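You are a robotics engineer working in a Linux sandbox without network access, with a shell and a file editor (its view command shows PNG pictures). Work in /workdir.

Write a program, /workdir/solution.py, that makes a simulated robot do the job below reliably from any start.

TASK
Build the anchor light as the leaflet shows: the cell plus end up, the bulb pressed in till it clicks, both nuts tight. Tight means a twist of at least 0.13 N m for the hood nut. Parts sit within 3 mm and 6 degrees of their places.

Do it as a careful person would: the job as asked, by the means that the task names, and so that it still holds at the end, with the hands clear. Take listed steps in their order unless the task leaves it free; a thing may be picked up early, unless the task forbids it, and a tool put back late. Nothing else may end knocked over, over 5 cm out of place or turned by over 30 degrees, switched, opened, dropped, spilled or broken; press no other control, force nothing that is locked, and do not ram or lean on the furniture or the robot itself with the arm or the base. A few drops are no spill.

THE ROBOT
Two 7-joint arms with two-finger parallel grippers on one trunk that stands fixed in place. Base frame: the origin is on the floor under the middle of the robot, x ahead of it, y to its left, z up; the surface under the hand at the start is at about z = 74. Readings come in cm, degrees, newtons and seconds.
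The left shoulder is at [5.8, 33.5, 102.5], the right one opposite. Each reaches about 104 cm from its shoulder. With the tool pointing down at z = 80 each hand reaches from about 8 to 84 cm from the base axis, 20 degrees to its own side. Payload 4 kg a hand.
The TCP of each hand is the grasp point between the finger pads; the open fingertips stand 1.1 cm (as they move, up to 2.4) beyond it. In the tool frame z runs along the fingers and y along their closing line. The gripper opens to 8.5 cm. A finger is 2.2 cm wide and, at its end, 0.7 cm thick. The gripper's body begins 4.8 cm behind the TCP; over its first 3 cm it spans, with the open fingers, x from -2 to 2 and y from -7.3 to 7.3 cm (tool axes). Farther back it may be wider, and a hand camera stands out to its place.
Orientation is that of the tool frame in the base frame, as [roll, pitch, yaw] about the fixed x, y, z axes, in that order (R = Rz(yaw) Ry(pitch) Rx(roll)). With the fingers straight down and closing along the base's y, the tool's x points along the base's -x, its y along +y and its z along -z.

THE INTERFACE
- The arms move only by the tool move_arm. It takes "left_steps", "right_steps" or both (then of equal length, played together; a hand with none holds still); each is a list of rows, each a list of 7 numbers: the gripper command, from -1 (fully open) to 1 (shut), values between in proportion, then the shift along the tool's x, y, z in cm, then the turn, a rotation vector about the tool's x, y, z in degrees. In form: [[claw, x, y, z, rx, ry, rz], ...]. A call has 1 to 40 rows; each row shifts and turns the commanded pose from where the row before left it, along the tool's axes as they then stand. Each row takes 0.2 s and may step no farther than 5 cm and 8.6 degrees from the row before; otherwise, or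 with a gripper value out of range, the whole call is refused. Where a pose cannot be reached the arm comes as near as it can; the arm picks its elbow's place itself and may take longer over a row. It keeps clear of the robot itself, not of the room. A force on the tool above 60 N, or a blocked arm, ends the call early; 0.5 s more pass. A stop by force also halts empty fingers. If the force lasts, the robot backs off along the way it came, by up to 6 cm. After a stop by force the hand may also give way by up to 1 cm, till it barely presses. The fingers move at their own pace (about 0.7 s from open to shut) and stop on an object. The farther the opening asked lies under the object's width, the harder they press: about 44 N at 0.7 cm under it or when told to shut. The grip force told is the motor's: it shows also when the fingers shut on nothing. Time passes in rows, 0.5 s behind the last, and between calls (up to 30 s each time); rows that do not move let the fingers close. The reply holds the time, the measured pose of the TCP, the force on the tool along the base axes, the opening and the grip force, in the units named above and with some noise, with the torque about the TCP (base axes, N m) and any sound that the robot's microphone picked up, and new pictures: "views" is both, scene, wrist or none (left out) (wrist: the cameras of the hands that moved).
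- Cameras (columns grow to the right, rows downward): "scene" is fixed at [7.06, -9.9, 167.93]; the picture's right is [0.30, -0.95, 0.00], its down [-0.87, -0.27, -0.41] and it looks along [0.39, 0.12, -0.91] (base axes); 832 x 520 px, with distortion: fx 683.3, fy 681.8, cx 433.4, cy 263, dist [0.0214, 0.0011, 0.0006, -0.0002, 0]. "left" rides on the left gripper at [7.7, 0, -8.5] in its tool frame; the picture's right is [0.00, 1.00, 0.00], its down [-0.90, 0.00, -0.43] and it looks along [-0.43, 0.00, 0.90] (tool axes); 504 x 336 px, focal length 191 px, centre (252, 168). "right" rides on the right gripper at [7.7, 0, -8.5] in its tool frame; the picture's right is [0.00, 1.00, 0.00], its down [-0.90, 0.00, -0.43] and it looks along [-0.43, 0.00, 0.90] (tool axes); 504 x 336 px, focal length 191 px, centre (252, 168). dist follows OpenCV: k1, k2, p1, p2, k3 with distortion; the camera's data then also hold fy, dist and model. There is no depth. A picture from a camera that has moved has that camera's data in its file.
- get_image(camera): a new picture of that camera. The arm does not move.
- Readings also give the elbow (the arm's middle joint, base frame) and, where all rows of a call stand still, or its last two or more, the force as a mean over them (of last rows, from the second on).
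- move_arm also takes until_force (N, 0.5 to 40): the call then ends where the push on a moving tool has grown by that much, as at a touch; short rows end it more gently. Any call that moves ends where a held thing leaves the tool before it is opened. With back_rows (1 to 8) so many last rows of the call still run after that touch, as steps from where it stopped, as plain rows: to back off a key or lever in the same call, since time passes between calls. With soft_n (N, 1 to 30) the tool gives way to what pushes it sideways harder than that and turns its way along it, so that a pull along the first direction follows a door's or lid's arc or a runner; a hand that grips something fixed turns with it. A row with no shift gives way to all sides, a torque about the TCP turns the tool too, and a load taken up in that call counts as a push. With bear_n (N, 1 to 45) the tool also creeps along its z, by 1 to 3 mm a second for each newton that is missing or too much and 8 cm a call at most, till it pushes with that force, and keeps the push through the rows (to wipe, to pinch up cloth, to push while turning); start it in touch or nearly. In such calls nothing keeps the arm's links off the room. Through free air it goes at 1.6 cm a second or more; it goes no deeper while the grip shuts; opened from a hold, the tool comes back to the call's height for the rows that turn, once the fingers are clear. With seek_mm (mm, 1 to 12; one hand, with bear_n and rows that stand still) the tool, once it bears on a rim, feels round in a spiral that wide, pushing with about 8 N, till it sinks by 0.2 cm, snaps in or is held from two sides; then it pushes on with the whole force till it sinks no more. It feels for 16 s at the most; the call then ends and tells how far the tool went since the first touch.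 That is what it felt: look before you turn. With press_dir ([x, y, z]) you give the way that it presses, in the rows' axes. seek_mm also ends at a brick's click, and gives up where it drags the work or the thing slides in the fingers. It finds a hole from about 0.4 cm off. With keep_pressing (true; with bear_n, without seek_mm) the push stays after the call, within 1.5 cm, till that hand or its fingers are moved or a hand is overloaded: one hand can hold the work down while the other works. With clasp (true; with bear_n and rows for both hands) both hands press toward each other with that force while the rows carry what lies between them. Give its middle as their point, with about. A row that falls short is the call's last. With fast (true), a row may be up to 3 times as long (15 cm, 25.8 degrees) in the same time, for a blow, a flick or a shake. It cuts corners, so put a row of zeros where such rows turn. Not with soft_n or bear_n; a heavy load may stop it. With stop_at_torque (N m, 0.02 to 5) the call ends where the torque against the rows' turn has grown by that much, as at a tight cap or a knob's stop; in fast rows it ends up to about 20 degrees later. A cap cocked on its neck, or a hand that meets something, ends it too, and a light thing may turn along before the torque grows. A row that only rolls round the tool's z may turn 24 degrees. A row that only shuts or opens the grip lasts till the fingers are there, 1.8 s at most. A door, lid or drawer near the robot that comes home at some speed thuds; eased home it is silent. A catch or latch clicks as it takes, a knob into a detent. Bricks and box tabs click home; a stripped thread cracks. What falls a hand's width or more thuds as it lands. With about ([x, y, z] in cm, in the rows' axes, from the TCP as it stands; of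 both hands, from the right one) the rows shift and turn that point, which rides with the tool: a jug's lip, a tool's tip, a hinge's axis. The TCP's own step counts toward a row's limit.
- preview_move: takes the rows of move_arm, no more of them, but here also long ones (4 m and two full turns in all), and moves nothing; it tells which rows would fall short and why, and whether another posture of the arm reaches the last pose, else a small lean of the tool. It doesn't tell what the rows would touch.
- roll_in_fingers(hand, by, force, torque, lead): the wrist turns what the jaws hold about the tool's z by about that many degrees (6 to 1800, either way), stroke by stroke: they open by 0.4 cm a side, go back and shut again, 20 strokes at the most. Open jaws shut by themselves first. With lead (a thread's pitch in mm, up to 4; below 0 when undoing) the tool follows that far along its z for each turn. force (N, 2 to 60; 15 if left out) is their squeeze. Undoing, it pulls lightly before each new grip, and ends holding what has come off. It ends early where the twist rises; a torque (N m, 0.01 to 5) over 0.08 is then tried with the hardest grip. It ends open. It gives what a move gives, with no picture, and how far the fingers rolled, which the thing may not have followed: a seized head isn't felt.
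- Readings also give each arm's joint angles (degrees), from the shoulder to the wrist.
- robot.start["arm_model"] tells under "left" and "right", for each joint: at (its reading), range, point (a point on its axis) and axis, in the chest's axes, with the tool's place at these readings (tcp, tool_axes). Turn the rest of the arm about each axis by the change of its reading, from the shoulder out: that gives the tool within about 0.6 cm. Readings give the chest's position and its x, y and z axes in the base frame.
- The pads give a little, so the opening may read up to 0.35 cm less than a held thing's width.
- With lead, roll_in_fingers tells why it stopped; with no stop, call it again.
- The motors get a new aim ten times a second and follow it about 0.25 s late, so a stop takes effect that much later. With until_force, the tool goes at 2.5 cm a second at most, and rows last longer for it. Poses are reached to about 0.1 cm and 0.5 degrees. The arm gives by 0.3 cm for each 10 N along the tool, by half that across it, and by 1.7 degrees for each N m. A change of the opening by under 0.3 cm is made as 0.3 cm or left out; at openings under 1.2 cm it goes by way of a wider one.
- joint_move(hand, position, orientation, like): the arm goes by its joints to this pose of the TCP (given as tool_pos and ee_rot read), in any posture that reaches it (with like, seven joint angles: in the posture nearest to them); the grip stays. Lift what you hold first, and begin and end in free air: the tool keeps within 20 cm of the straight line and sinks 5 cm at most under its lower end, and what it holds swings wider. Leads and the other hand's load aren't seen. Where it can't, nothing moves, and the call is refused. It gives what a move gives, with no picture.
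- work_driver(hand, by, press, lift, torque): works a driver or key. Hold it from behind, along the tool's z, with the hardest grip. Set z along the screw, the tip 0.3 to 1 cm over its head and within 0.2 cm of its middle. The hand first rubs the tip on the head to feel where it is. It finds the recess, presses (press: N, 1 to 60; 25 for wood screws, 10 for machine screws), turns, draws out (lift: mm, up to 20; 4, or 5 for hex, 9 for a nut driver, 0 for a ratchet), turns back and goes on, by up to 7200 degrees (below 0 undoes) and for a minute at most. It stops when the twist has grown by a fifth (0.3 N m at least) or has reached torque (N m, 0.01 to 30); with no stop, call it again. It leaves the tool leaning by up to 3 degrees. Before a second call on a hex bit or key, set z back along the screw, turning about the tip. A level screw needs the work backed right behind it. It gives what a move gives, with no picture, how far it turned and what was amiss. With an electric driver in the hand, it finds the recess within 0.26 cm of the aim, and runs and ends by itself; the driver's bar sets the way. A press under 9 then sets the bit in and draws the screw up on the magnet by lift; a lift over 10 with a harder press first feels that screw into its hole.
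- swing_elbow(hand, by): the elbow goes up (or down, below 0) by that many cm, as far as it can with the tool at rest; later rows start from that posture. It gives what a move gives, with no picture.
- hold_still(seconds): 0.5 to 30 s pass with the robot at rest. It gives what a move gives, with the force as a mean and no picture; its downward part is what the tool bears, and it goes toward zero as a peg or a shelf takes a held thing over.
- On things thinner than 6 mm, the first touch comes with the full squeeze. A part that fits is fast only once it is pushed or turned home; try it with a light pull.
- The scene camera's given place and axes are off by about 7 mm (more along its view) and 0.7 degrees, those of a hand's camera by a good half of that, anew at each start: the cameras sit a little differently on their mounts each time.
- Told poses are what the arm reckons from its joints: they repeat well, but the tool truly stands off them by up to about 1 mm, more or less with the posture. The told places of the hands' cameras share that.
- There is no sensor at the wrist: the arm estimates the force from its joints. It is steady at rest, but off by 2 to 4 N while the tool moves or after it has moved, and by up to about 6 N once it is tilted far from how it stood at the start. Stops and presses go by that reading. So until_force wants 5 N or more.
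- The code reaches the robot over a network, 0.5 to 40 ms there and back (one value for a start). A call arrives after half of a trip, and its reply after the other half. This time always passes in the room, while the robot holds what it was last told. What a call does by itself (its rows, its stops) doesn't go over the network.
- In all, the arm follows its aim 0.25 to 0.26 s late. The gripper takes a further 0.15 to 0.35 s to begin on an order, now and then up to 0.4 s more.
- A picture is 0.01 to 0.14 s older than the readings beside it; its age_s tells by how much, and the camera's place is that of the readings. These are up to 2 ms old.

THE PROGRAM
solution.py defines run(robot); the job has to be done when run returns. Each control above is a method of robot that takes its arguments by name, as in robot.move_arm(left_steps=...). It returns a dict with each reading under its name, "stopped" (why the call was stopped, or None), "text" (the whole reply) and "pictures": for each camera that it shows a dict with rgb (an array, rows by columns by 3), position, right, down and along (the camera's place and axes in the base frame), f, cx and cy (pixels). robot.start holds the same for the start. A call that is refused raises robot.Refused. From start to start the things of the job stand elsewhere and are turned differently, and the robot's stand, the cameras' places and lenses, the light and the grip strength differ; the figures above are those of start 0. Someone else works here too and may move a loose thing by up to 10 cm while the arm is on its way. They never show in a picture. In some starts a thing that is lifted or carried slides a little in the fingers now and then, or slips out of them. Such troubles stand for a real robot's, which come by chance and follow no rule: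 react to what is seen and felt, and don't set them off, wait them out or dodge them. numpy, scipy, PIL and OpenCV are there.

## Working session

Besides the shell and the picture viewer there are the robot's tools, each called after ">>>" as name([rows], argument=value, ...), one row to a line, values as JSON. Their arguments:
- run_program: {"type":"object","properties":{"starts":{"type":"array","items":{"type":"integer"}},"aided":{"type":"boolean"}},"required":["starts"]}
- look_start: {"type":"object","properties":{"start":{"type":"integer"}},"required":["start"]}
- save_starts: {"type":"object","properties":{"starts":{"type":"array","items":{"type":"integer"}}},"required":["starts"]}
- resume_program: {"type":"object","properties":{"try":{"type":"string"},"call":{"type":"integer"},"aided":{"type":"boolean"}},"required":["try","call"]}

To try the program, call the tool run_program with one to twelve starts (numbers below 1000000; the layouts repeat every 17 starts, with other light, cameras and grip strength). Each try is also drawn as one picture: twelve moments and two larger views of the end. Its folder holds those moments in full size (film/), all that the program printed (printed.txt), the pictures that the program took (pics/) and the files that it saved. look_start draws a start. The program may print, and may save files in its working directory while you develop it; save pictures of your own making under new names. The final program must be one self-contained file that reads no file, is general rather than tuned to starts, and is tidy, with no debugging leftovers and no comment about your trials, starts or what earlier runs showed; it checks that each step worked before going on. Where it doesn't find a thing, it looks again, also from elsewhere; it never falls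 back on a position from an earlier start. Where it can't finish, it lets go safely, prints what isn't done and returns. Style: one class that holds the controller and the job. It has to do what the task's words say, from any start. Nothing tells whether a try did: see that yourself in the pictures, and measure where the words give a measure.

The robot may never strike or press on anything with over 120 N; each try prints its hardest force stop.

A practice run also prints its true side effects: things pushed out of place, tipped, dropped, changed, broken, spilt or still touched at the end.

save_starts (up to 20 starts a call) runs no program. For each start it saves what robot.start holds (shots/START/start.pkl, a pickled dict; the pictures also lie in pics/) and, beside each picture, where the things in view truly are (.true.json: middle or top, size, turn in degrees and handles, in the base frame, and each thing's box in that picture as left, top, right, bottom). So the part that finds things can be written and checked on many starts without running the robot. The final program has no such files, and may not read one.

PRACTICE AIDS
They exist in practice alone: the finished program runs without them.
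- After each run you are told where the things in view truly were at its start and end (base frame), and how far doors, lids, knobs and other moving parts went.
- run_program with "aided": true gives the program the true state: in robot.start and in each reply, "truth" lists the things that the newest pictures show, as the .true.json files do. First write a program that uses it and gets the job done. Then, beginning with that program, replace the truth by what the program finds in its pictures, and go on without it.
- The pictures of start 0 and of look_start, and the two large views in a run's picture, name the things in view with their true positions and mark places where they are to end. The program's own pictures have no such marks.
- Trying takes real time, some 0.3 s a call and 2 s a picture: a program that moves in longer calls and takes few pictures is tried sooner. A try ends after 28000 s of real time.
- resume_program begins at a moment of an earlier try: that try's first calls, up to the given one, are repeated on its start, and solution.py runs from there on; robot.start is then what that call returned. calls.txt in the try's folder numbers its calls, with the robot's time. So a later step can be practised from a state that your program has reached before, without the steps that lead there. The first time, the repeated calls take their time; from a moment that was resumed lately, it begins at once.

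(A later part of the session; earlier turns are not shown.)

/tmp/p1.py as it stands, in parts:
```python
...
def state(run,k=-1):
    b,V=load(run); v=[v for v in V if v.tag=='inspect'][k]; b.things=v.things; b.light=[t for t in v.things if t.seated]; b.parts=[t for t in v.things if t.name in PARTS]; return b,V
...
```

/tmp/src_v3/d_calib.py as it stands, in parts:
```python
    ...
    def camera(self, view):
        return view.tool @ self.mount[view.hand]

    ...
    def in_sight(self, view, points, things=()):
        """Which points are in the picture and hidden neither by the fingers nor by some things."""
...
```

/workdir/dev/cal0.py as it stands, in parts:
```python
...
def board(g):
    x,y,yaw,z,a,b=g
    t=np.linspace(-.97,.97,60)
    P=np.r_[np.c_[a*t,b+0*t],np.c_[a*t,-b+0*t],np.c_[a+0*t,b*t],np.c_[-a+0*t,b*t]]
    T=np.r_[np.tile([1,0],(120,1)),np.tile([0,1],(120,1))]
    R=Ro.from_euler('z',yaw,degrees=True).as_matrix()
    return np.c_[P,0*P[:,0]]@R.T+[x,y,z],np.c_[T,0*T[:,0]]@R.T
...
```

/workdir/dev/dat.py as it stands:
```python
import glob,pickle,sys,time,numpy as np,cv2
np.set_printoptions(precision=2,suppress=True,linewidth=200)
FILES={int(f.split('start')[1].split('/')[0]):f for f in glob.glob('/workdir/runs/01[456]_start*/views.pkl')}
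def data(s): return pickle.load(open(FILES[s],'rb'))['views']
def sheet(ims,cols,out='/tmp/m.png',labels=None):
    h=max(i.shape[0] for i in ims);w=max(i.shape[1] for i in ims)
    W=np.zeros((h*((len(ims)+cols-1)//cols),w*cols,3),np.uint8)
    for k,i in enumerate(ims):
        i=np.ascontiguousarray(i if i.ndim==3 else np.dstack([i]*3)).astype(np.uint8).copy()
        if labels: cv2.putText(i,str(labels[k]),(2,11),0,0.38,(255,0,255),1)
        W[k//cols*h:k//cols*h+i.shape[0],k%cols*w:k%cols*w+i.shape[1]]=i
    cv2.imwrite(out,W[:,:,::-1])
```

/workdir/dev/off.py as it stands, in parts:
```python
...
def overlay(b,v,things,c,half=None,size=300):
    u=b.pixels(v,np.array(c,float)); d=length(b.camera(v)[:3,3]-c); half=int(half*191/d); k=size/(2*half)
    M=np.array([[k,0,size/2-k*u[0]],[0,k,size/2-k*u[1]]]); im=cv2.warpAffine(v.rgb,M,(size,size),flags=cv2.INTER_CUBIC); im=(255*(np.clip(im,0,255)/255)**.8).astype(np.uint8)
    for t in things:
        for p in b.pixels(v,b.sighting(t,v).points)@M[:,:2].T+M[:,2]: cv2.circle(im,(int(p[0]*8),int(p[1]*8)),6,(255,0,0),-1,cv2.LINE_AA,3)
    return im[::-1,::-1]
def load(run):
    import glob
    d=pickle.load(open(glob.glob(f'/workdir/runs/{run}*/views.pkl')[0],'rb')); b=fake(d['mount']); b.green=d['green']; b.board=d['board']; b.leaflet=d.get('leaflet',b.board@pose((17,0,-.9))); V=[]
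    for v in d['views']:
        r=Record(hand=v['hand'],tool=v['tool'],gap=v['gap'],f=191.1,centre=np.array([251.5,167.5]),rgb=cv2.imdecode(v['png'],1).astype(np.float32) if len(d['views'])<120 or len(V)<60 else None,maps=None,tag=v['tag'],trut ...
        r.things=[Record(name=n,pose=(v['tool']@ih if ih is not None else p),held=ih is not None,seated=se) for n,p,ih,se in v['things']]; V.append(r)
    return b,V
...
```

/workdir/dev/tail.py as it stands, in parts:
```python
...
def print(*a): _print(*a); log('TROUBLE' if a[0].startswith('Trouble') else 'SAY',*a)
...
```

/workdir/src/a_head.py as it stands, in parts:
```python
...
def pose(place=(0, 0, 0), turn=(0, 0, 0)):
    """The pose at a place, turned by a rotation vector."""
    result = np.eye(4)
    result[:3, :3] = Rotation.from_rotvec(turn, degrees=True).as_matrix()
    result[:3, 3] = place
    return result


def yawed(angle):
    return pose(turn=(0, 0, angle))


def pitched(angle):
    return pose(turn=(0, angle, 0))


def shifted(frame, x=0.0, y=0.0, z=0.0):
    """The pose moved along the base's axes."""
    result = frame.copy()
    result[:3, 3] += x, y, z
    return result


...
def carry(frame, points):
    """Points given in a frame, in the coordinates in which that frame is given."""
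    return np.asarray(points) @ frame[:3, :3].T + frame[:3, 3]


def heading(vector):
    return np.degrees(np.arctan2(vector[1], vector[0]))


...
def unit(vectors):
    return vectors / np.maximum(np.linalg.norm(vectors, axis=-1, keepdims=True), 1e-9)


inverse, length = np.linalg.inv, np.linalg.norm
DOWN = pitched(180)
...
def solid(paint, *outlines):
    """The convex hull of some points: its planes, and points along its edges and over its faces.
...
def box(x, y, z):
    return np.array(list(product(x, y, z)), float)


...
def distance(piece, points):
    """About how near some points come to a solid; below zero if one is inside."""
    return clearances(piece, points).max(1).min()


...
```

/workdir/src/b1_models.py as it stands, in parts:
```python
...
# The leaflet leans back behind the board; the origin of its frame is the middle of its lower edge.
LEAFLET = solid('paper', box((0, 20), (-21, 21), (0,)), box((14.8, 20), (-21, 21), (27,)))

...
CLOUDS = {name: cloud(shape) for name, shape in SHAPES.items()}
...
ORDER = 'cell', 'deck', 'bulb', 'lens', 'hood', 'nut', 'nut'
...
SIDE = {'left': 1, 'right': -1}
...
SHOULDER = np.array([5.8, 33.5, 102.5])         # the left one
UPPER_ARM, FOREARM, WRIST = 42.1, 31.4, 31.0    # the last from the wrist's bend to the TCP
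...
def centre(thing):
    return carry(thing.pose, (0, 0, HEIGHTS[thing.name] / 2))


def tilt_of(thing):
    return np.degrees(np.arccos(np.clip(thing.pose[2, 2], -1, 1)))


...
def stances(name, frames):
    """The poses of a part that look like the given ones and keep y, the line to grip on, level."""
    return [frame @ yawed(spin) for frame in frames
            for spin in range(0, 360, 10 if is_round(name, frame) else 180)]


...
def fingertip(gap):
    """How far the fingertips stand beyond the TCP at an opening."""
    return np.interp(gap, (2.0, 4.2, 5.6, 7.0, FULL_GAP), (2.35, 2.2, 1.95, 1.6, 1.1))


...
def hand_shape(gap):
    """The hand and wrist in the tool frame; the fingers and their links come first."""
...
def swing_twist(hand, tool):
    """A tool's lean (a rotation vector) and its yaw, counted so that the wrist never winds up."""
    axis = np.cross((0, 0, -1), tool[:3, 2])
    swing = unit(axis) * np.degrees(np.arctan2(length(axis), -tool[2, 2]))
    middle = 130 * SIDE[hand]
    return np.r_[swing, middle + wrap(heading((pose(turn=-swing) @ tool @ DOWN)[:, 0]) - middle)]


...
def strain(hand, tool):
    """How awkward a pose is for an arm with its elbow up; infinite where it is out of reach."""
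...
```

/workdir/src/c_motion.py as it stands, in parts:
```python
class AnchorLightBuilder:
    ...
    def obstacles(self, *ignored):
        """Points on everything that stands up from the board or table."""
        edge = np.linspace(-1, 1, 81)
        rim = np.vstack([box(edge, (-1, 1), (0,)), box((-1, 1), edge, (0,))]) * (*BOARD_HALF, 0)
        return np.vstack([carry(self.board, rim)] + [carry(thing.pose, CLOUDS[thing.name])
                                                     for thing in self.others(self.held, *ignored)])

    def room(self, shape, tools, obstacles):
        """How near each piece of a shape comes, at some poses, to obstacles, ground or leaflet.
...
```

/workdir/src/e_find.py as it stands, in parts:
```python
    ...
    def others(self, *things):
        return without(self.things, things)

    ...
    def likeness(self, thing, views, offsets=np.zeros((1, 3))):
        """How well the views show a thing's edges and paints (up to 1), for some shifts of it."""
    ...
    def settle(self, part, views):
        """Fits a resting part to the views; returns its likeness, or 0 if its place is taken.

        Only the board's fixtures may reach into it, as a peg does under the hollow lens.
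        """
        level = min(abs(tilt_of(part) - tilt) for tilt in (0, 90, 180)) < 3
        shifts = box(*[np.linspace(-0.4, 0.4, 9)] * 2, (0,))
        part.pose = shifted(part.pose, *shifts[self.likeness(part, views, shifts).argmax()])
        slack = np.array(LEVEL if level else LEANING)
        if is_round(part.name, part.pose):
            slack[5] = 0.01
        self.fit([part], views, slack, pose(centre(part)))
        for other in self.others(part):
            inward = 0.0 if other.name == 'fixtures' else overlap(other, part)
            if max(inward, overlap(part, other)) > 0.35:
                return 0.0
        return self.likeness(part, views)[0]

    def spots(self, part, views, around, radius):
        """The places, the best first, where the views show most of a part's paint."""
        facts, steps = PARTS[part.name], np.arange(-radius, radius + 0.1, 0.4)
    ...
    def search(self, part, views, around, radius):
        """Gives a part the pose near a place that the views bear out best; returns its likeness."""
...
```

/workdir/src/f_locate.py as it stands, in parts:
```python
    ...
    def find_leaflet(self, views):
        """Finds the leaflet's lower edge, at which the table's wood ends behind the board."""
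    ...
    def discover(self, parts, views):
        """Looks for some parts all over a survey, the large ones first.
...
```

```bash
cd /workdir; cat /tmp/e4.py; echo ------; cat /tmp/p1.py; echo ------; cat dev/off.py; echo -----; cat dev/drop.py; echo ----; cat dev/tail.py; cat dev/lg.sh; ls runs | tail -60
```

```text
import sys
src=open('/tmp/e2.py').read().replace("    return ' '.join(out)+f' {time.time()-t0:.0f}s'","""    for n in('bulb','nut'):
        p=Record(name=n,pose=b.board); sc=b.search(p,sv,b.board[:2,3],48); out.append(f'| false {n} {sc:.2f} '+(str(carry(inverse(b.board),centre(p))[:2].round().tolist()) if sc>.38 else ''))
    return ' '.join(out)""")
exec(src)
------
exec(open('/workdir/dev/off.py').read())
AnchorLightBuilder.reachable=lambda self,hand,*p: True
def state(run,k=-1):
    b,V=load(run); v=[v for v in V if v.tag=='inspect'][k]; b.things=v.things; b.light=[t for t in v.things if t.seated]; b.parts=[t for t in v.things if t.name in PARTS]; return b,V
if __name__=='__main__':
  for run,name in(('040_start37','nut'),('040_start39','cell'),('040_start44','lens')):
    b,V=state(run); part=max([t for t in b.things if t.name==name],key=lambda t:centre(t)[0])
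    print(run,carry(inverse(b.board),centre(part)),tilt_of(part),heading(part.pose[:,2]))
    out=[]
    for hand,hold in product(SIDE,holds(name)):
        for p in stances(name,[part.pose]):
            tool=p@hold.tool
            if tool[2,2]<-.3 and strain(hand,tool)<np.inf and strain(hand,shifted(tool,z=12))<np.inf:
                ob=b.obstacles(part); sh=hand_shape(round(hold.width+.5,1))
                r=[b.room([pc],[shifted(tool,z=z) for z in(0,1,2.5,4.5,7)],ob)[0] for pc in sh]
                out.append((min(r),hand,hold.width,round(np.degrees(np.arccos(-tool[2,2]))),round(swing_twist(hand,tool)[3]),np.array(r)))
    for o in sorted(out,key=lambda o:-o[0])[:6]: print('  ',*o[1:])
------
import sys; sys.path.insert(0,'/workdir/dev')
from dat import *
import os
exec(''.join(open('/workdir/src/'+f).read() for f in sorted(os.listdir('/workdir/src')) if f.endswith('.py')))
def mk(v): return Record(hand=v['hand'],tool=v['tool'],gap=v['gap'],f=191.1,centre=np.array([251.5,167.5]),rgb=v['rgb'].astype(np.float32),maps=None,tag=v['tag'],truth=v['truth'])
def fake(mounts):
    b=AnchorLightBuilder.__new__(AnchorLightBuilder); b.mount=dict(mounts); b.green={}; b.board=None; b.things=[]; b.held=None; b.decoys=[]; b.parts=[]; b.light=[]; return b
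def setup(s,verbose=False):
    raw=data(s); V=[mk(v) for v in raw]; b=fake({v['hand']:v['mount'] for v in raw}); c=f'/tmp/cal{s}.pkl'
    if os.path.exists(c) and not verbose: b.mount,b.green,b.board=pickle.load(open(c,'rb')); return b,V
    b.board=b.find_board(V[0]); tb=[t for v in V for t in v.truth if t['name'].endswith('light kit board')][0]['centre']; out=[s,b.board[:2,3]-tb[:2],round(heading(b.board[:,0]))]
    for h,vs in(('left',V[:5]),('right',V[5:10])):
        b.calibrate(h,vs)
    if verbose: print(*out)
    pickle.dump((b.mount,b.green,b.board),open(c,'wb')); return b,V
def truths(views):
    out={}
    for v in views:
        for t in v.truth:
            n=t['name'].split()[-1]
            if n in SHAPES: out[n+(str(np.round(t['centre'][:2],-0).tolist()) if n=='nut' else '')]=t
    return [Record(name=t['name'].split()[-1],t=t,pose=pose(t['centre'])@yawed(t['yaw'])@pose(turn=(t['tilt'],0,0))@pose((0,0,-t['size'][2]/2))) for t in out.values()]
def overlay(b,v,things,c,half=None,size=300):
    u=b.pixels(v,np.array(c,float)); d=length(b.camera(v)[:3,3]-c); half=int(half*191/d); k=size/(2*half)
    M=np.array([[k,0,size/2-k*u[0]],[0,k,size/2-k*u[1]]]); im=cv2.warpAffine(v.rgb,M,(size,size),flags=cv2.INTER_CUBIC); im=(255*(np.clip(im,0,255)/255)**.8).astype(np.uint8)
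    for t in things:
        for p in b.pixels(v,b.sighting(t,v).points)@M[:,:2].T+M[:,2]: cv2.circle(im,(int(p[0]*8),int(p[1]*8)),6,(255,0,0),-1,cv2.LINE_AA,3)
    return im[::-1,::-1]
def load(run):
    import glob
    d=pickle.load(open(glob.glob(f'/workdir/runs/{run}*/views.pkl')[0],'rb')); b=fake(d['mount']); b.green=d['green']; b.board=d['board']; b.leaflet=d.get('leaflet',b.board@pose((17,0,-.9))); V=[]
    for v in d['views']:
        r=Record(hand=v['hand'],tool=v['tool'],gap=v['gap'],f=191.1,centre=np.array([251.5,167.5]),rgb=cv2.imdecode(v['png'],1).astype(np.float32) if len(d['views'])<120 or len(V)<60 else None,maps=None,tag=v['tag'],truth=v['truth'],time=v['time'])
        r.things=[Record(name=n,pose=(v['tool']@ih if ih is not None else p),held=ih is not None,seated=se) for n,p,ih,se in v['things']]; V.append(r)
    return b,V
def full(b,v,k=1.0):
    b.things=v.things; im=cv2.resize(v.rgb,None,fx=k,fy=k,interpolation=cv2.INTER_CUBIC); im=(255*(np.clip(im,0,255)/255)**.85).astype(np.uint8)
    for t in v.things:
        for p in (b.pixels(v,b.sighting(t,v).points)+.5)*k-.5: cv2.circle(im,(int(p[0]*8),int(p[1]*8)),5,(255,0,0),-1,cv2.LINE_AA,3)
    return im
-----


class Dropper(Dev):
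    def seat(self,part,end):
        if not hasattr(self,'rng'): self.rng=np.random.default_rng(int(abs(self.green['left'].sum()*1000)))
        if not getattr(part,'dropped',False):
            part.dropped=True
            if self.rng.random()<0.4:
                share=min(1,self.rng.uniform(0.4,1.2))
                up,over=self.route(part.hand,shifted(end.pose,z=PARTS[part.name].entry+1.5)@inverse(part.in_hand))
                way=between(part.hand,up,over,1,4); at=way[max(0,int(round(share*len(way)))-1)]
                self.move(part.hand,up,at); self.grip(part.hand,self.gap(part.hand)+1.0); self.call('hold_still',seconds=2)
                r=self.robot.get_image(camera='scene'); r2=self.robot.get_image(camera=part.hand)
                T={str(t['centre']):t for t in (r.get('truth') or [])+(r2.get('truth') or []) if t['name'].endswith(part.name)}
                log('DROP',part.name,f'share {share:.2f}','at',carry(inverse(self.board),at[:3,3]),'->',[(carry(inverse(self.board),t['centre']).round(1).tolist(),t['tilt']) for t in T.values()])
                raise RuntimeError('dropped '+part.name)
        super().seat(part,end)
def run(robot):
    b=Dropper(robot)
    try: b.build()
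    finally:
        log('END',b.readings['time'],NC)
        pickle.dump(dict(views=VIEWS,mount=b.mount,green=b.green,board=b.board,leaflet=b.leaflet),open('views.pkl','wb'))
----


# ---- development logging
import pickle, sys, time, traceback
np.set_printoptions(precision=2,suppress=True,linewidth=220)
LOG=open('log.txt','w'); VIEWS=[]; TRUTH={}; NC=[0]
def log(*a): LOG.write(' '.join(map(str,a))+'\n'); LOG.flush()
def tr(thing):
    c=[t for t in TRUTH.get('last',[]) if t['name'].split()[-1]==thing.name]
    if not c or thing.pose is None: return ''
    t=min(c,key=lambda t:length(centre(thing)-t['centre']))
    return f"err {centre(thing)-t['centre']} tilt {tilt_of(thing):.0f}/{t['tilt']}"+(f" yaw {wrap(2*(heading(thing.pose[:,0])-t['yaw']))/2:.1f}" if thing.name in('base','deck','hood') else '')
_print=print
def print(*a): _print(*a); log('TROUBLE' if a[0].startswith('Trouble') else 'SAY',*a)
class Dev(AnchorLightBuilder):
    def call(self,control,**a):
        r=super().call(control,**a); NC[0]+=1
        h=a.get('hand') or ('left' if 'left_steps' in a else 'right' if 'right_steps' in a else None)
        snd=[l for l in r['text'].splitlines() if 'heard' in l]
        if h and (r['stopped'] or snd or 'bear_n' in a or 'stop_at_torque' in a or control!='move_arm'):
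            log('    ',control,{k:v for k,v in a.items() if 'steps' not in k and k not in('position','orientation','like','press_dir')},h,self.tool(h)[:3,3],'F',r[h+'_force'],'Tz',r[h+'_torque'][2],'g',self.gap(h),'t',r['time'],'|',(r['stopped'] or '')[:75],snd)
        return r
    def look(self,hand):
        self.call('hold_still',seconds=0.5); r=self.robot.get_image(camera=hand); p=r['pictures'][hand]; TRUTH['last']=r.get('truth') or []
        v=Record(hand=hand,tool=self.tool(hand),gap=self.gap(hand),f=p['f'],centre=np.array([p['cx'],p['cy']])-.5,rgb=p['rgb'].astype(np.float32),maps=None)
        VIEWS.append(dict(hand=hand,tool=v.tool,gap=v.gap,png=cv2.imencode('.png',p['rgb'])[1],truth=TRUTH['last'],tag=traceback.extract_stack()[-2].name,time=self.readings['time'],
            things=[(t.name,t.pose.copy(),getattr(t,'in_hand',None) if t is self.held else None,any(t is s for s in self.light)) for t in self.things]))
        return v
    def search(self,part,views,around,radius):
        t0=time.time(); s=super().search(part,views,around,radius); log(f'  search {part.name} r{radius} v{len(VIEWS)-1} {s:.2f}',centre(part),f'tilt {tilt_of(part):.0f}',tr(part),f'{time.time()-t0:.1f}s'); return s
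    def settle(self,part,views):
        s=super().settle(part,views)
        if traceback.extract_stack()[-2].name!='search': log(f'  settle {part.name} v{len(VIEWS)-1} {s:.2f}',centre(part),tr(part))
        return s
    def fit(self,things,views,slack,axes):
        before=things[0].pose.copy(); c0=centre(things[0]); super().fit(things,views,slack,axes); who=traceback.extract_stack()[-2].name
        if who!='settle': log(f'  fit/{who} {things[0].name} v{len(VIEWS)-1} {self.likeness(things[0],views)[0]:.2f} moved',(centre(things[0])-c0)@axes[:3,:3],turn_of(things[0].pose@inverse(before))@axes[:3,:3],tr(things[0]))
    def plan(self,part):
        t0=time.time(); p=super().plan(part)
        d=lambda o:f'{o.tool[:3,3]} lean {np.degrees(np.arccos(min(1,-o.tool[2,2]))):.0f} yaw {swing_twist(p.hand,o.tool)[3]:.0f} cost {o.cost:.1f} open {o.opening:.1f}'
        log(f'PLAN {part.name} {p.hand} seats={p.seats}',d(p.start),'->',d(p.end),f'{time.time()-t0:.1f}s t={self.readings["time"]}'); return p
    def reachable(self,hand,*path):
        r=super().reachable(hand,*path)
        if not r: log('    unreachable',hand,path[-1][:3,3],round(swing_twist(hand,path[-1])[3]))
        return r
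    def check_grip(self,part):
        log('    gap',self.gap(part.hand),self.readings[part.hand+'_gripper_force'],'Tz',self.readings[part.hand+'_torque'][2],'yaw %.0f'%swing_twist(part.hand,self.tool(part.hand))[3]); super().check_grip(part)
    def lower(self,hand,end,step,force):
        r=super().lower(hand,end,step,force)
        if sys._getframe(1).f_code.co_name!='travel': log(f'    lower {r:.2f}',self.tool(hand)[:2,3]-end[:2,3])
        return r
    def likeness(self,thing,views,offsets=np.zeros((1,3))):
        r=super().likeness(thing,views,offsets)
        if sys._getframe(2).f_code.co_name=='seen': log(f'  confirm {thing.name} v{len(VIEWS)-1} {r.max():.2f}',tr(thing))
        return r
    def twist(self,nut):
        r=super().twist(nut); log('  TWIST',round(r),self.readings['time']); return r
    def release(self,part,opening):
        super().release(part,opening)
        if sys._getframe(1).f_code.co_name=='tighten':
            self.look(part.hand); log('  state',' ; '.join(f"{t['name'][-4:]} {t['centre']} y{t['yaw']:.0f} t{t['tilt']}" for t in TRUTH['last'] if t['name'].split()[-1] in('nut','hood','base')))
def run(robot):
    b=Dev(robot)
    try: b.build()
    finally:
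        log('END',b.readings['time'],NC)
        pickle.dump(dict(views=VIEWS,mount=b.mount,green=b.green,board=b.board,leaflet=b.leaflet),open('views.pkl','wb'))
#!/bin/sh
sed 's/stopped in row/row/; s/(left hand)://; s/(right hand)://; s/the force on the tool changed.*\[/force [/; s/move_arm //; s/stop_at_torque/tq/; s/until_force/uf/; s/ \[\]$//; s/  */ /g' | cut -c1-${1:-190}
022_start48
023_start38
023_start40
023_start41
023_start42
023_start43
023_start48
024_start44
024_start45
024_start47
024_start49
024_start50
025_start102
025_start103
025_start104
025_start105
025_start106
025_start107
026_start103
027_start103
028_start103
029_start103
030_start103
031_start103
032_start108
032_start109
032_start110
032_start111
032_start112
032_start113
038_start1032
038_start1039
038_start1056
038_start1097
038_start1099
038_start110
039_start114
039_start115
039_start116
039_start117
039_start118
039_start119
039_start120
039_start121
039_start122
039_start123
039_start124
039_start125
040_start121
040_start34
040_start35
040_start37
040_start39
040_start40
040_start41
040_start42
040_start43
040_start44
040_start45
040_start46
```

```bash
cd /workdir; cat /tmp/e2.py; echo; cat /tmp/l1.py
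```

```text
exec(open('/workdir/dev/off.py').read())
import glob,json
from multiprocessing import Pool
cv2.setNumThreads(1)
MODE=sys.argv[1]
def degrade(v,rng,k):
    im=v.rgb
    if MODE=='bright': im=im*np.float32([1.15,1.12,1.05])
    if MODE=='blur': im=cv2.GaussianBlur(im,(0,0),.8)
    if MODE=='noise': im=im*.7+rng.normal(0,3.5,im.shape)
    v.rgb=np.clip(im,0,255).round().astype(np.float32)
def one(d):
    t0=time.time()
    run=os.path.basename(os.path.dirname(d))
    b,V=load(run); rng=np.random.default_rng(0)
    sv=[v for v in V[:11] if v.tag=='survey' and v.rgb is not None][-10:]
    for v in sv: degrade(v,rng,0)
    k={'bright':np.float32([1.15,1.12,1.05]),'noise':.7}.get(MODE,1)
    b.green={h:g*k for h,g in b.green.items()}
    s=int(run.split('start')[1].split('_')[0])
    T=sum([json.load(open(f'/workdir/shots/{s%17}/pics/000_{c}.true.json'))['things'] for c in('scene','left','right')],[])
    b.light=[Record(name='base',pose=b.board@yawed(90))]; b.things=[Record(name='fixtures',pose=b.board),*b.light]
    out=[run[9:],'base %.2f'%b.settle(b.light[0],sv)]
    b.parts=[Record(name=n,pose=None,score=0) for n in ORDER]; b.discover(b.parts,sv)
    for p in b.parts:
        e=99 if p.pose is None else min(length(centre(p)-t['centre']) for t in T if t['name'].endswith(p.name))
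        out.append(f'{p.name} {p.score:.2f}'+(f' **{e:.1f}**' if e>.45 else ''))
    return ' '.join(out)+f' {time.time()-t0:.0f}s'
if __name__=='__main__':
    with Pool(2) as P:
        for r in P.imap(one,sorted(sum([glob.glob(f'/workdir/runs/{g}/views.pkl') for g in sys.argv[2:]],[]))): print(r,flush=True)

exec(open('/workdir/dev/off.py').read())
import glob,json
from multiprocessing import Pool
cv2.setNumThreads(1)
def one(d):
    run=os.path.basename(os.path.dirname(d)); b,V=load(run)
    sv=[v for v in V[:11] if v.tag=='survey' and v.rgb is not None][-10:]
    s=int(run.split('start')[1]); t0=time.time(); b.find_leaflet(sv); dt=time.time()-t0
    T=[t for v in V for t in v.truth]+sum([json.load(open(f'/workdir/shots/{s%17}/pics/000_{c}.true.json'))['things'] for c in('scene','left','right')],[])
    l=[t for t in T if 'leaflet' in t['name']]
    if not l: return f'{s} no truth {carry(inverse(b.board),b.leaflet[:3,3])}'
    f=pose((*l[0]['centre'][:2],74),(0,0,l[0]['yaw']+90))@pose((-9.65,0,0)); e=inverse(f)@b.leaflet
    return f'{s} {e[:2,3]} {heading(e[:,0]):.1f} {dt:.1f}s'
if __name__=='__main__':
    with Pool(2) as P: print(' | '.join(P.map(one,sorted(glob.glob('/workdir/runs/03[89]*/views.pkl')+glob.glob('/workdir/runs/040*/views.pkl')))))
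```

```bash
cd /workdir; sed -i 's/b.parts=\[Record(name=n,pose=None,score=0) for n in ORDER\]; b.discover/b.find_leaflet(sv); b.parts=[Record(name=n,pose=None,score=0) for n in ORDER]; b.discover/' /tmp/e2.py
python3 - <<'E'
import re
p='/workdir/src/a_head.py'; s=open(p).read()
s=s.replace("LEAFLET = solid('paper', box((0, 20), (-21, 21), (0,)), box((14.8, 20), (-21, 21), (27,)))","LEAFLET = solid('paper', box((-0.3, 20), (-21, 21), (0,)), box((14.5, 20), (-21, 21), (27,)))")
open(p,'w').write(s)
E
OMP_NUM_THREADS=1 timeout 570 python3 /tmp/e4.py plain '03[89]*'
```

```text
1032 base 0.63 cell 0.73 deck 0.82 bulb 0.71 lens 0.68 hood 0.68 nut 0.67 nut 0.65 | false bulb 0.34  | false nut 0.43 [19.0, -19.0]
1039 base 0.65 cell 0.65 deck 0.77 bulb 0.52 lens 0.76 hood 0.65 nut 0.75 nut 0.72 | false bulb 0.00  | false nut 0.45 [19.0, -19.0]
1056 base 0.64 cell 0.65 deck 0.77 bulb 0.50 lens 0.75 hood 0.64 nut 0.71 nut 0.67 | false bulb 0.35  | false nut 0.42 [19.0, 21.0]
1097 base 0.66 cell 0.70 deck 0.78 bulb 0.54 lens 0.70 hood 0.68 nut 0.64 nut 0.60 | false bulb 0.00  | false nut 0.48 [21.0, -20.0]
1099 base 0.65 cell 0.61 deck 0.79 bulb 0.66 lens 0.72 hood 0.66 nut 0.75 nut 0.69 | false bulb 0.00  | false nut 0.43 [21.0, -20.0]
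110 base 0.62 cell 0.69 deck 0.81 bulb 0.61 lens 0.71 hood 0.73 nut 0.61 nut 0.60 | false bulb 0.35  | false nut 0.50 [17.0, -19.0]
114 base 0.64 cell 0.74 deck 0.81 bulb 0.70 lens 0.66 hood 0.68 nut 0.66 nut 0.63 | false bulb 0.00  | false nut 0.39 [20.0, -20.0]
115 base 0.63 cell 0.65 deck 0.82 bulb 0.63 lens 0.71 hood 0.70 nut 0.60 nut 0.59 | false bulb 0.23  | false nut 0.54 [20.0, -17.0]
116 base 0.64 cell 0.76 deck 0.80 bulb 0.62 lens 0.71 hood 0.68 nut 0.69 nut 0.48 | false bulb 0.25  | false nut 0.45 [21.0, -20.0]
117 base 0.65 cell 0.74 deck 0.75 bulb 0.62 lens 0.80 hood 0.68 nut 0.76 nut 0.61 | false bulb 0.00  | false nut 0.49 [21.0, -20.0]
118 base 0.65 cell 0.68 deck 0.81 bulb 0.65 lens 0.81 hood 0.69 nut 0.80 nut 0.65 | false bulb 0.34  | false nut 0.54 [19.0, -31.0]
119 base 0.66 cell 0.71 deck 0.81 bulb 0.61 lens 0.68 hood 0.68 nut 0.80 nut 0.65 | false bulb 0.19  | false nut 0.46 [21.0, -20.0]
120 base 0.64 cell 0.74 deck 0.84 bulb 0.59 lens 0.73 hood 0.64 nut 0.73 nut 0.60 | false bulb 0.27  | false nut 0.42 [18.0, -19.0]
121 base 0.65 cell 0.65 deck 0.80 bulb 0.51 lens 0.77 hood 0.65 nut 0.72 nut 0.71 | false bulb 0.00  | false nut 0.48 [20.0, -19.0]
122 base 0.65 cell 0.71 deck 0.80 bulb 0.67 lens 0.71 hood 0.66 nut 0.62 nut 0.61 | false bulb 0.31  | false nut 0.50 [20.0, -26.0]
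123 base 0.64 cell 0.73 deck 0.81 bulb 0.49 lens 0.66 hood 0.65 nut 0.78 nut 0.75 | false bulb 0.31  | false nut 0.36 
124 base 0.65 cell 0.69 deck 0.68 bulb 0.52 lens 0.70 hood 0.70 nut 0.74 nut 0.69 | false bulb 0.00  | false nut 0.46 [20.0, -14.0]
125 base 0.64 cell 0.72 deck 0.74 bulb 0.57 lens 0.77 hood 0.68 nut 0.72 nut 0.66 | false bulb 0.31  | false nut 0.49 [21.0, -20.0]
```

```bash
cd /workdir; cat > /tmp/e5.py <<'E'
exec(open('/workdir/dev/off.py').read())
ims=[]
for run in('039_start115','039_start118','039_start122','038_start110'):
    b,V=load(run); sv=[v for v in V[:11] if v.tag=='survey'][-10:]
    b.light=[Record(name='base',pose=b.board@yawed(90))]; b.things=[Record(name='fixtures',pose=b.board),*b.light]; b.settle(b.light[0],sv); b.find_leaflet(sv)
    b.parts=[Record(name=n,pose=None,score=0) for n in ORDER]; b.discover(b.parts,sv)
    p=Record(name='nut',pose=b.board); sc=b.search(p,sv,b.board[:2,3],48)
    print(run,sc,carry(inverse(b.leaflet),centre(p)),tilt_of(p),distance(LEAFLET,carry(inverse(b.leaflet)@p.pose,CLOUDS['nut'])))
    near=sorted([v for v in sv if b.in_sight(v,centre(p)[None],b.others(p))[0]],key=lambda v:length(b.camera(v)[:3,3]-centre(p)))[:4]
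    r=[overlay(b,v,[p],centre(p),8,250) for v in near]; r+=[r[0]*0]*(4-len(r)); ims.append(np.hstack(r))
from PIL import Image; Image.fromarray(np.vstack(ims)).save('/tmp/fn.png')
E
OMP_NUM_THREADS=1 python3 /tmp/e5.py
```

```text
039_start115 0.5397065879649939 [  0.39 -19.65   1.03] 89.96763461549428 -0.8259325205158079
039_start118 0.5409820660129703 [  0.07 -20.54   1.03] 89.98219409423419 -0.5247696784675131
039_start122 0.4996232400689675 [  0.72 -20.72   1.03] 89.99349908678681 -0.6876534937923964
038_start110 0.4980236618866529 [  0.62 -20.06   1.01] 89.95653173116551 -0.8367076473561518
```

View /tmp/fn.png

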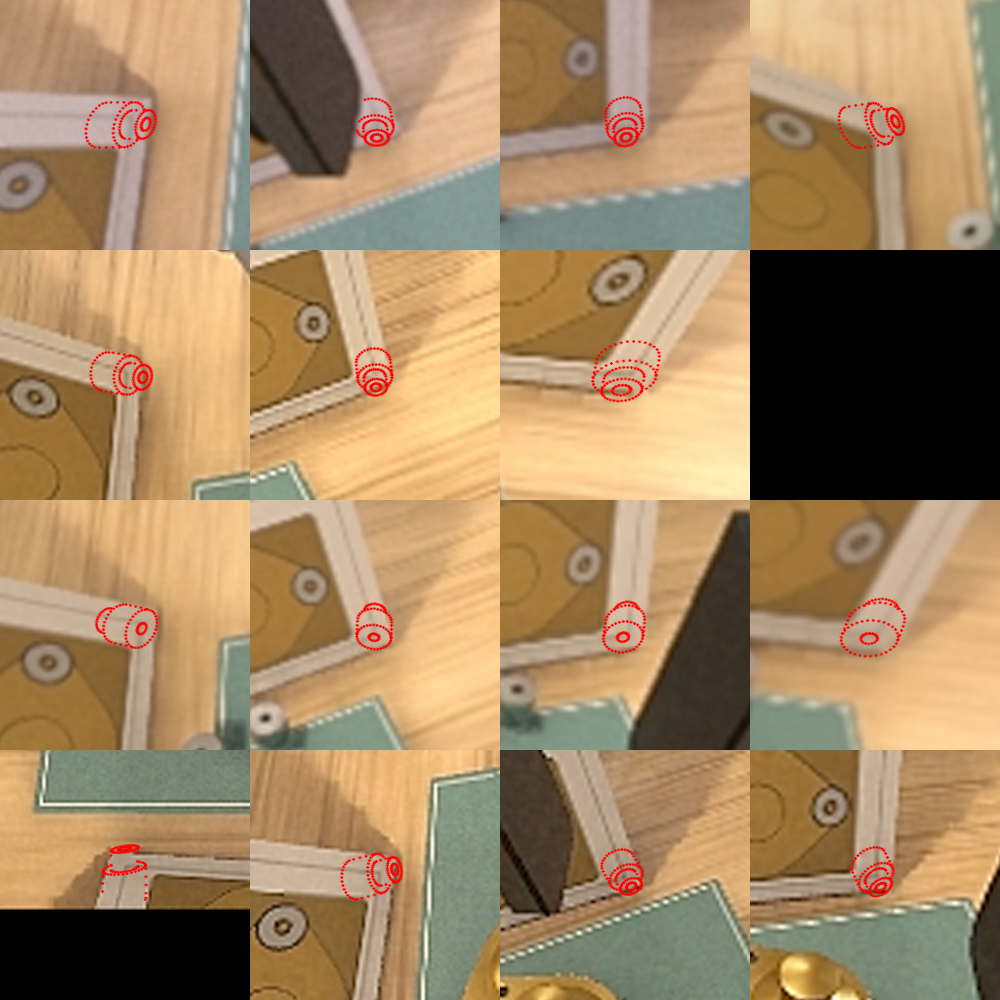

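```bash
cd /workdir; python3 - <<'E'
p='/workdir/src/e_find.py'; s=open(p).read()
s=s.replace("""                return 0.0
        return self.likeness(part, views)[0]
""","""                return 0.0
        if distance(LEAFLET, carry(inverse(self.leaflet) @ part.pose, CLOUDS[part.name])) < -0.3:
            return 0.0
        return self.likeness(part, views)[0]
""")
open(p,'w').write(s)
E
OMP_NUM_THREADS=1 timeout 570 python3 /tmp/e4.py plain '03[89]*'
```

```text
1032 base 0.63 cell 0.73 deck 0.82 bulb 0.71 lens 0.68 hood 0.68 nut 0.67 nut 0.65 | false bulb 0.34  | false nut 0.00 
1039 base 0.65 cell 0.65 deck 0.77 bulb 0.52 lens 0.76 hood 0.65 nut 0.75 nut 0.72 | false bulb 0.00  | false nut 0.00 
1056 base 0.64 cell 0.65 deck 0.77 bulb 0.50 lens 0.75 hood 0.64 nut 0.71 nut 0.67 | false bulb 0.35  | false nut 0.00 
1097 base 0.66 cell 0.70 deck 0.78 bulb 0.54 lens 0.70 hood 0.68 nut 0.64 nut 0.60 | false bulb 0.00  | false nut 0.36 
1099 base 0.65 cell 0.61 deck 0.79 bulb 0.66 lens 0.72 hood 0.66 nut 0.75 nut 0.69 | false bulb 0.00  | false nut 0.00 
110 base 0.62 cell 0.69 deck 0.81 bulb 0.61 lens 0.71 hood 0.73 nut 0.61 nut 0.60 | false bulb 0.35  | false nut 0.00 
114 base 0.64 cell 0.74 deck 0.81 bulb 0.70 lens 0.66 hood 0.68 nut 0.66 nut 0.63 | false bulb 0.00  | false nut 0.34 
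115 base 0.63 cell 0.65 deck 0.82 bulb 0.63 lens 0.71 hood 0.70 nut 0.60 nut 0.59 | false bulb 0.23  | false nut 0.00 
116 base 0.64 cell 0.76 deck 0.80 bulb 0.62 lens 0.71 hood 0.68 nut 0.69 nut 0.48 | false bulb 0.25  | false nut 0.28 
117 base 0.65 cell 0.74 deck 0.75 bulb 0.62 lens 0.80 hood 0.68 nut 0.76 nut 0.61 | false bulb 0.00  | false nut 0.00 
118 base 0.65 cell 0.68 deck 0.81 bulb 0.65 lens 0.81 hood 0.69 nut 0.80 nut 0.65 | false bulb 0.34  | false nut 0.00 
119 base 0.66 cell 0.71 deck 0.81 bulb 0.61 lens 0.68 hood 0.68 nut 0.80 nut 0.65 | false bulb 0.19  | false nut 0.00 
120 base 0.64 cell 0.74 deck 0.84 bulb 0.59 lens 0.73 hood 0.64 nut 0.73 nut 0.60 | false bulb 0.27  | false nut 0.00 
121 base 0.65 cell 0.65 deck 0.80 bulb 0.51 lens 0.77 hood 0.65 nut 0.72 nut 0.71 | false bulb 0.00  | false nut 0.00 
122 base 0.65 cell 0.71 deck 0.80 bulb 0.67 lens 0.71 hood 0.66 nut 0.62 nut 0.61 | false bulb 0.31  | false nut 0.42 [-14.0, 16.0]
123 base 0.64 cell 0.73 deck 0.81 bulb 0.49 lens 0.66 hood 0.65 nut 0.78 nut 0.75 | false bulb 0.31  | false nut 0.36 
124 base 0.65 cell 0.69 deck 0.68 bulb 0.52 lens 0.70 hood 0.70 nut 0.74 nut 0.69 | false bulb 0.00  | false nut 0.00 
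125 base 0.64 cell 0.72 deck 0.74 bulb 0.57 lens 0.77 hood 0.68 nut 0.72 nut 0.66 | false bulb 0.31  | false nut 0.00 
```

```bash
cd /workdir; sed -i "s/b.parts=\[t for t in v.things if t.name in PARTS\]; return b,V/b.parts=[t for t in v.things if t.name in PARTS]; b.find_leaflet([v for v in V[:11] if v.tag=='survey']); return b,V/" /tmp/p1.py; OMP_NUM_THREADS=1 timeout 570 python3 /tmp/p1.py; for r in runs/040*; do echo == $r; grep -E "DROP|TROUBLE|SAY" $r/log.txt | cut -c1-170 | uniq -c | head -12; done
```

```text
040_start37 [ 16.52 -18.15   0.14] 90.00879921752966 3.9340733057248523
   left 2.0 35 184 [0.31 0.07 1.8  1.8  1.8  1.8  1.8  1.8 ]
   left 2.0 35 4 [0.07 0.31 1.8  1.8  1.8  1.8  1.8  1.8 ]
   right 2.0 35 -176 [0.31 0.07 1.8  1.8  1.8  1.8  1.8  1.8 ]
   right 2.0 35 4 [0.07 0.31 1.8  1.8  1.8  1.8  1.8  1.8 ]
   left 2.0 45 184 [ 0.15 -0.16  1.75  1.75  1.8   1.8   1.8   1.8 ]
   left 2.0 45 4 [-0.16  0.15  1.75  1.75  1.8   1.8  -0.04  1.8 ]
040_start39 [-12.14  -6.17   1.65] 89.9100623832948 9.86347238352435
   left 6.1 0 100 [0.95 1.63 1.8  0.95 1.8  1.8  1.8  1.8 ]
   left 6.1 0 100 [0.95 1.63 1.8  0.95 1.8  1.8  1.8  1.8 ]
   right 6.1 0 -80 [1.63 0.95 0.95 1.8  1.8  1.8  1.8  1.8 ]
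   right 6.1 0 -80 [1.63 0.95 0.95 1.8  1.8  1.8  1.8  1.8 ]
   right 6.1 0 -80 [1.27 0.95 0.57 1.8  1.8  1.8  1.8  1.8 ]
   right 6.1 0 -80 [1.27 0.95 0.57 1.8  1.8  1.8  1.8  1.8 ]
040_start44 [16.35 -6.56  2.4 ] 78.61408733559492 122.57945151628392
   right 5.5 12 -58 [1.8  1.65 1.8  1.8  1.8  1.8  1.8  1.8 ]
   right 5.5 12 -238 [1.65 1.8  1.8  1.8  1.8  1.8  1.8  1.8 ]
   left 5.5 24 121 [1.55 1.65 1.8  1.8  1.8  1.8  1.8  1.8 ]
   right 5.5 24 -59 [1.65 1.55 1.8  1.8  1.8  1.8  1.8  1.8 ]
   right 5.5 24 -239 [1.55 1.65 1.8  1.8  1.8  1.8  1.8  1.8 ]
   left 5.5 34 120 [1.48 1.8  1.8  1.8  1.8  1.8  1.8  1.8 ]
== runs/040_start121
      1 DROP cell share 1.00 at [ 0.04 -0.08 25.06] -> [([0.0, 1.1, 7.3], 28)]
      1 TROUBLE Trouble: dropped cell.
      1 SAY Stopping: the cell is not to be found. Not done: putting in the cell, putting in the deck, putting in the bulb, putting in the lens, putting in the hood, putting in t
== runs/040_start34
      1 DROP deck share 0.57 at [ 4.75  5.54 23.02] -> [([4.9, 5.6, 2.3], 6)]
      1 TROUBLE Trouble: dropped deck.
      1 SAY Stopping: the deck is not to be found. Not done: putting in the deck, putting in the bulb, putting in the lens, putting in the hood, putting in the nut, putting in th
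== runs/040_start35
      1 DROP deck share 0.41 at [-2.02  7.62 23.1 ] -> [([-2.0, 7.8, 2.3], 6)]
      1 TROUBLE Trouble: dropped deck.
      1 SAY Stopping: the deck is not to be found. Not done: putting in the deck, putting in the bulb, putting in the lens, putting in the hood, putting in the nut, putting in th
== runs/040_start37
      1 TROUBLE Trouble: the right arm stopped: stopped in row 6 (right hand): the held thing left the tool; the commanded pose is now the measured one.
      4 TROUBLE Trouble: no hand can get at the nut.
      1 SAY Stopping: the nut could not be put in place. Not done: putting in the nut, putting in the nut, tightening the nuts.
== runs/040_start39
      1 DROP cell share 1.00 at [ 0.    0.01 25.03] -> [([-12.0, -6.1, 1.7], 90)]
      1 TROUBLE Trouble: dropped cell.
      4 TROUBLE Trouble: no hand can get at the cell.
      1 SAY Stopping: the cell could not be put in place. Not done: putting in the cell, putting in the deck, putting in the bulb, putting in the lens, putting in the hood, putti
== runs/040_start40
      1 DROP bulb share 0.85 at [-3.12  2.81 19.82] -> [([-4.5, 3.0, 1.3], 106)]
      1 TROUBLE Trouble: dropped bulb.
      1 TROUBLE Trouble: the bulb does not go into its place.
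      1 SAY The anchor light is built.
== runs/040_start41
      1 DROP deck share 0.93 at [ 0.49  0.86 22.97] -> [([16.6, 1.8, 2.8], 36)]
      1 TROUBLE Trouble: dropped deck.
      1 SAY Stopping: the deck is not to be found. Not done: putting in the deck, putting in the bulb, putting in the lens, putting in the hood, putting in the nut, putting in th
== runs/040_start42
      1 DROP deck share 0.61 at [-0.3   5.23 23.06] -> [([-0.2, 5.2, 13.6], 63)]
      1 TROUBLE Trouble: dropped deck.
      1 SAY Stopping: the deck is not to be found. Not done: putting in the deck, putting in the bulb, putting in the lens, putting in the hood, putting in the nut, putting in th
== runs/040_start43
      1 DROP cell share 0.68 at [-3.64  4.47 25.07] -> [([-3.9, 4.2, 3.5], 7)]
      1 TROUBLE Trouble: dropped cell.
      1 SAY Stopping: the cell is not to be found. Not done: putting in the cell, putting in the deck, putting in the bulb, putting in the lens, putting in the hood, putting in t
== runs/040_start44
      1 DROP cell share 0.88 at [-0.48  0.76 25.04] -> [([12.1, 0.2, 1.6], 90)]
      1 TROUBLE Trouble: dropped cell.
      1 TROUBLE Trouble: the left arm stopped: stopped in row 6 (left hand): the held thing left the tool; the commanded pose is now the measured one.
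      1 DROP bulb share 0.75 at [-1.88  5.37 21.85] -> [([-9.3, 17.2, 0.9], 90)]
      1 TROUBLE Trouble: dropped bulb.
      1 DROP lens share 0.60 at [ 3.65 -4.49 24.48] -> [([16.3, -6.5, 2.4], 79)]
      1 TROUBLE Trouble: dropped lens.
      3 TROUBLE Trouble: no hand can get at the lens.
      1 TROUBLE Trouble: the right arm stopped: stopped in row 6 (right hand): the held thing left the tool; the commanded pose is now the measured one.
      1 TROUBLE Trouble: no hand can get at the lens.
      1 SAY Stopping: the lens could not be put in place. Not done: putting in the lens, putting in the hood, putting in the nut, putting in the nut, tightening the nuts.
== runs/040_start45
      1 TROUBLE Trouble: the left arm stopped: stopped in row 5 (left hand): the held thing left the tool; the commanded pose is now the measured one.
      1 DROP deck share 0.51 at [ 5.29  5.58 23.17] -> [([5.5, 5.9, 2.3], 6)]
      1 TROUBLE Trouble: dropped deck.
      1 DROP hood share 0.85 at [ 1.59 -2.24 22.63] -> [([7.6, -6.3, 2.1], 130)]
      1 TROUBLE Trouble: dropped hood.
      1 SAY Stopping: the hood is not to be found. Not done: putting in the hood, putting in the nut, putting in the nut, tightening the nuts.
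== runs/040_start46
      1 DROP deck share 1.00 at [ 0.04 -0.02 23.05] -> [([-0.0, -0.1, 15.2], 0)]
      1 TROUBLE Trouble: dropped deck.
      1 SAY Stopping: the deck is not to be found. Not done: putting in the deck, putting in the bulb, putting in the lens, putting in the hood, putting in the nut, putting in th
```

```bash
cd /workdir; cat > /tmp/p2.py <<'E'
__name__='x'
exec(open('/tmp/p1.py').read())
b,V=state('040_start37'); part=max([t for t in b.things if t.name=='nut'],key=lambda t:centre(t)[0])
print(carry(inverse(b.board),b.leaflet[:3,3]),heading((inverse(b.board)@b.leaflet)[:,0]),carry(inverse(b.leaflet),centre(part)),carry(inverse(b.board),part.pose[:3,3]))
print([ (t['centre'],t['yaw']) for v in V for t in v.truth if 'leaflet' in t['name']][:1], b.board[:3,3],heading(b.board[:,0]))
ob=b.obstacles(part); out=[]
for slant,h,depth in product((45,55,60,65,70,80,90),(0.6,.9,1.1,1.3,1.5,1.7),(.2,.5)):
  for sg in(1,-1):
    tl=pose((0,0,h))@pitched(sg*slant)@DOWN@pose((0,0,depth-fingertip(2.0)))
    for p in stances('nut',[part.pose]):
        tool=p@tl
        if tool[2,2]<-.3 and strain('right',tool)<np.inf:
            sh=hand_shape(2.5); r=[b.room([pc],[shifted(tool,z=z) for z in(0,1,2.5,4.5,7)],ob)[0] for pc in sh]
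            out.append((round(min(r),2),slant,h,depth,round(swing_twist('right',tool)[3]),np.array(r)))
for o in sorted(out,key=lambda o:-o[0])[:14]: print(*o)
E
OMP_NUM_THREADS=1 python3 /tmp/p2.py
```

```text
[18.69 -5.   -0.9 ] 0.9999999999999997 [ -2.4  -13.11   1.04] [ 15.52 -18.22   0.14]
[([69.4, -5.2, 87.3], -89.0)] [41.51  0.   74.9 ] -0.11689910985423996
0.86 90 1.7 0.2 4 [0.93 0.86 1.8  1.8  1.8  1.8  1.43 1.8 ]
0.73 90 1.5 0.2 4 [0.73 0.94 1.8  1.8  1.8  1.8  1.6  1.8 ]
0.73 90 1.5 0.5 4 [0.73 0.89 1.8  1.8  1.8  1.8  1.46 1.8 ]
0.71 90 1.7 0.5 4 [0.86 0.71 1.8  1.8  1.8  1.8  1.28 1.8 ]
0.53 90 1.3 0.2 4 [0.53 0.79 1.8  1.8  1.8  1.8  1.78 1.8 ]
0.53 90 1.3 0.5 4 [0.53 0.79 1.8  1.8  1.8  1.8  1.63 1.8 ]
0.37 90 1.1 0.2 4 [0.37 0.59 1.8  1.8  1.8  1.8  1.8  1.8 ]
0.33 90 1.1 0.5 4 [0.33 0.59 1.8  1.8  1.8  1.8  1.8  1.8 ]
0.17 90 0.9 0.2 4 [0.17 0.39 1.8  1.8  1.8  1.8  1.8  1.8 ]
0.17 90 0.9 0.5 4 [0.17 0.39 1.8  1.8  1.8  1.8  1.8  1.8 ]
-0.09 90 0.6 0.2 4 [-0.09  0.13  1.8   1.8   1.8   1.8   1.8   1.8 ]
-0.99 90 0.6 0.5 4 [-0.99  0.13  1.8   1.8   1.8   1.8   1.8   1.8 ]
-1.37 90 0.6 0.2 -176 [ 0.13 -0.09  1.8   1.8   1.8   1.8  -1.37  1.8 ]
-1.52 90 0.6 0.5 -176 [ 0.13 -0.99  1.8   1.8   1.8   1.8  -1.52  1.8 ]
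```

```bash
cd /workdir; python3 - <<'E'
import pickle
d=pickle.load(open('shots/0/start.pkl','rb'))
for j in d['arm_model']['right']['joints'] if isinstance(d['arm_model']['right'],dict) and 'joints' in d['arm_model']['right'] else [d['arm_model']['right']]: print(j)
E
cat >> /tmp/p2.py <<'E'
import inspect
def roll(hand,tool):
    shoulder = SHOULDER * (1, SIDE[hand], 1); wrist = carry(tool, (0, 0, -WRIST)); reach = length(wrist - shoulder)
    along = (wrist - shoulder) / reach; up = unit(np.array([0, 0, 1]) - along * along[2]); out = 0.95 * up + 0.31 * SIDE[hand] * np.cross(up, along)
    near = (UPPER_ARM ** 2 - FOREARM ** 2 + reach ** 2) / (2 * reach); elbow = shoulder + along * near + out * np.sqrt(UPPER_ARM ** 2 - near ** 2)
    forearm = unit(wrist - elbow) @ tool[:3, :3]; return reach,np.degrees(np.arccos(forearm[2])), heading(forearm)
tool=pose((58.7,-18,76.9),(0,0,4))@DOWN
for z in(0,12): print(roll('right',shifted(tool,z=z)))
print(roll('right',pose((49.85,-29.02,100.25))@DOWN),roll('left',pose((43.07,16.24,109.34))@DOWN))
E
OMP_NUM_THREADS=1 python3 /tmp/p2.py | tail -3
```

```text
{'at': [-29.75, 29.79, -54.7, 88.51, 24.81, 74.71, 151.97], 'range': [[-175.0, 175.0], [-126.0, 126.0], [-175.0, 175.0], [2.0, 145.0], [-175.0, 175.0], [-117.0, 117.0], [-175.0, 175.0]], 'point': [[6.0, -33.0, -12.84], [5.73, -33.47, 0.0], [14.49, -39.21, 18.26], [23.36, -43.85, 36.77], [40.89, -33.86, 31.52], [49.9, -29.05, 28.72], [49.87, -29.02, 11.97]], 'axis': [[0.0, 0.0, 1.0], [0.4963, 0.8682, 0.0], [-0.4313, 0.2466, -0.8678], [-0.3282, 0.8532, 0.4055], [-0.8513, -0.4532, 0.2644], [-0.4697, 0.8828, 0.0009], [0.0011, -0.0004, 1.0]], 'slides': [False, False, False, False, False, False, False], 'tcp': [49.86, -29.02, -2.23], 'tool_axes': [[-1.0, 0.0003, 0.0011], [0.0003, 1.0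, 0.0004], [-0.0011, 0.0004, -1.0]]}
(np.float64(55.38790481684607), np.float64(49.45651767228012), np.float64(149.72643071187935))
(np.float64(57.80501708329477), np.float64(64.41459792352087), np.float64(153.53185421719976))
(np.float64(52.792380131984956), np.float64(72.12899962810538), np.float64(159.13185666280066)) (np.float64(55.84645109583956), np.float64(85.91672769429043), np.float64(-141.72464861783703))
```

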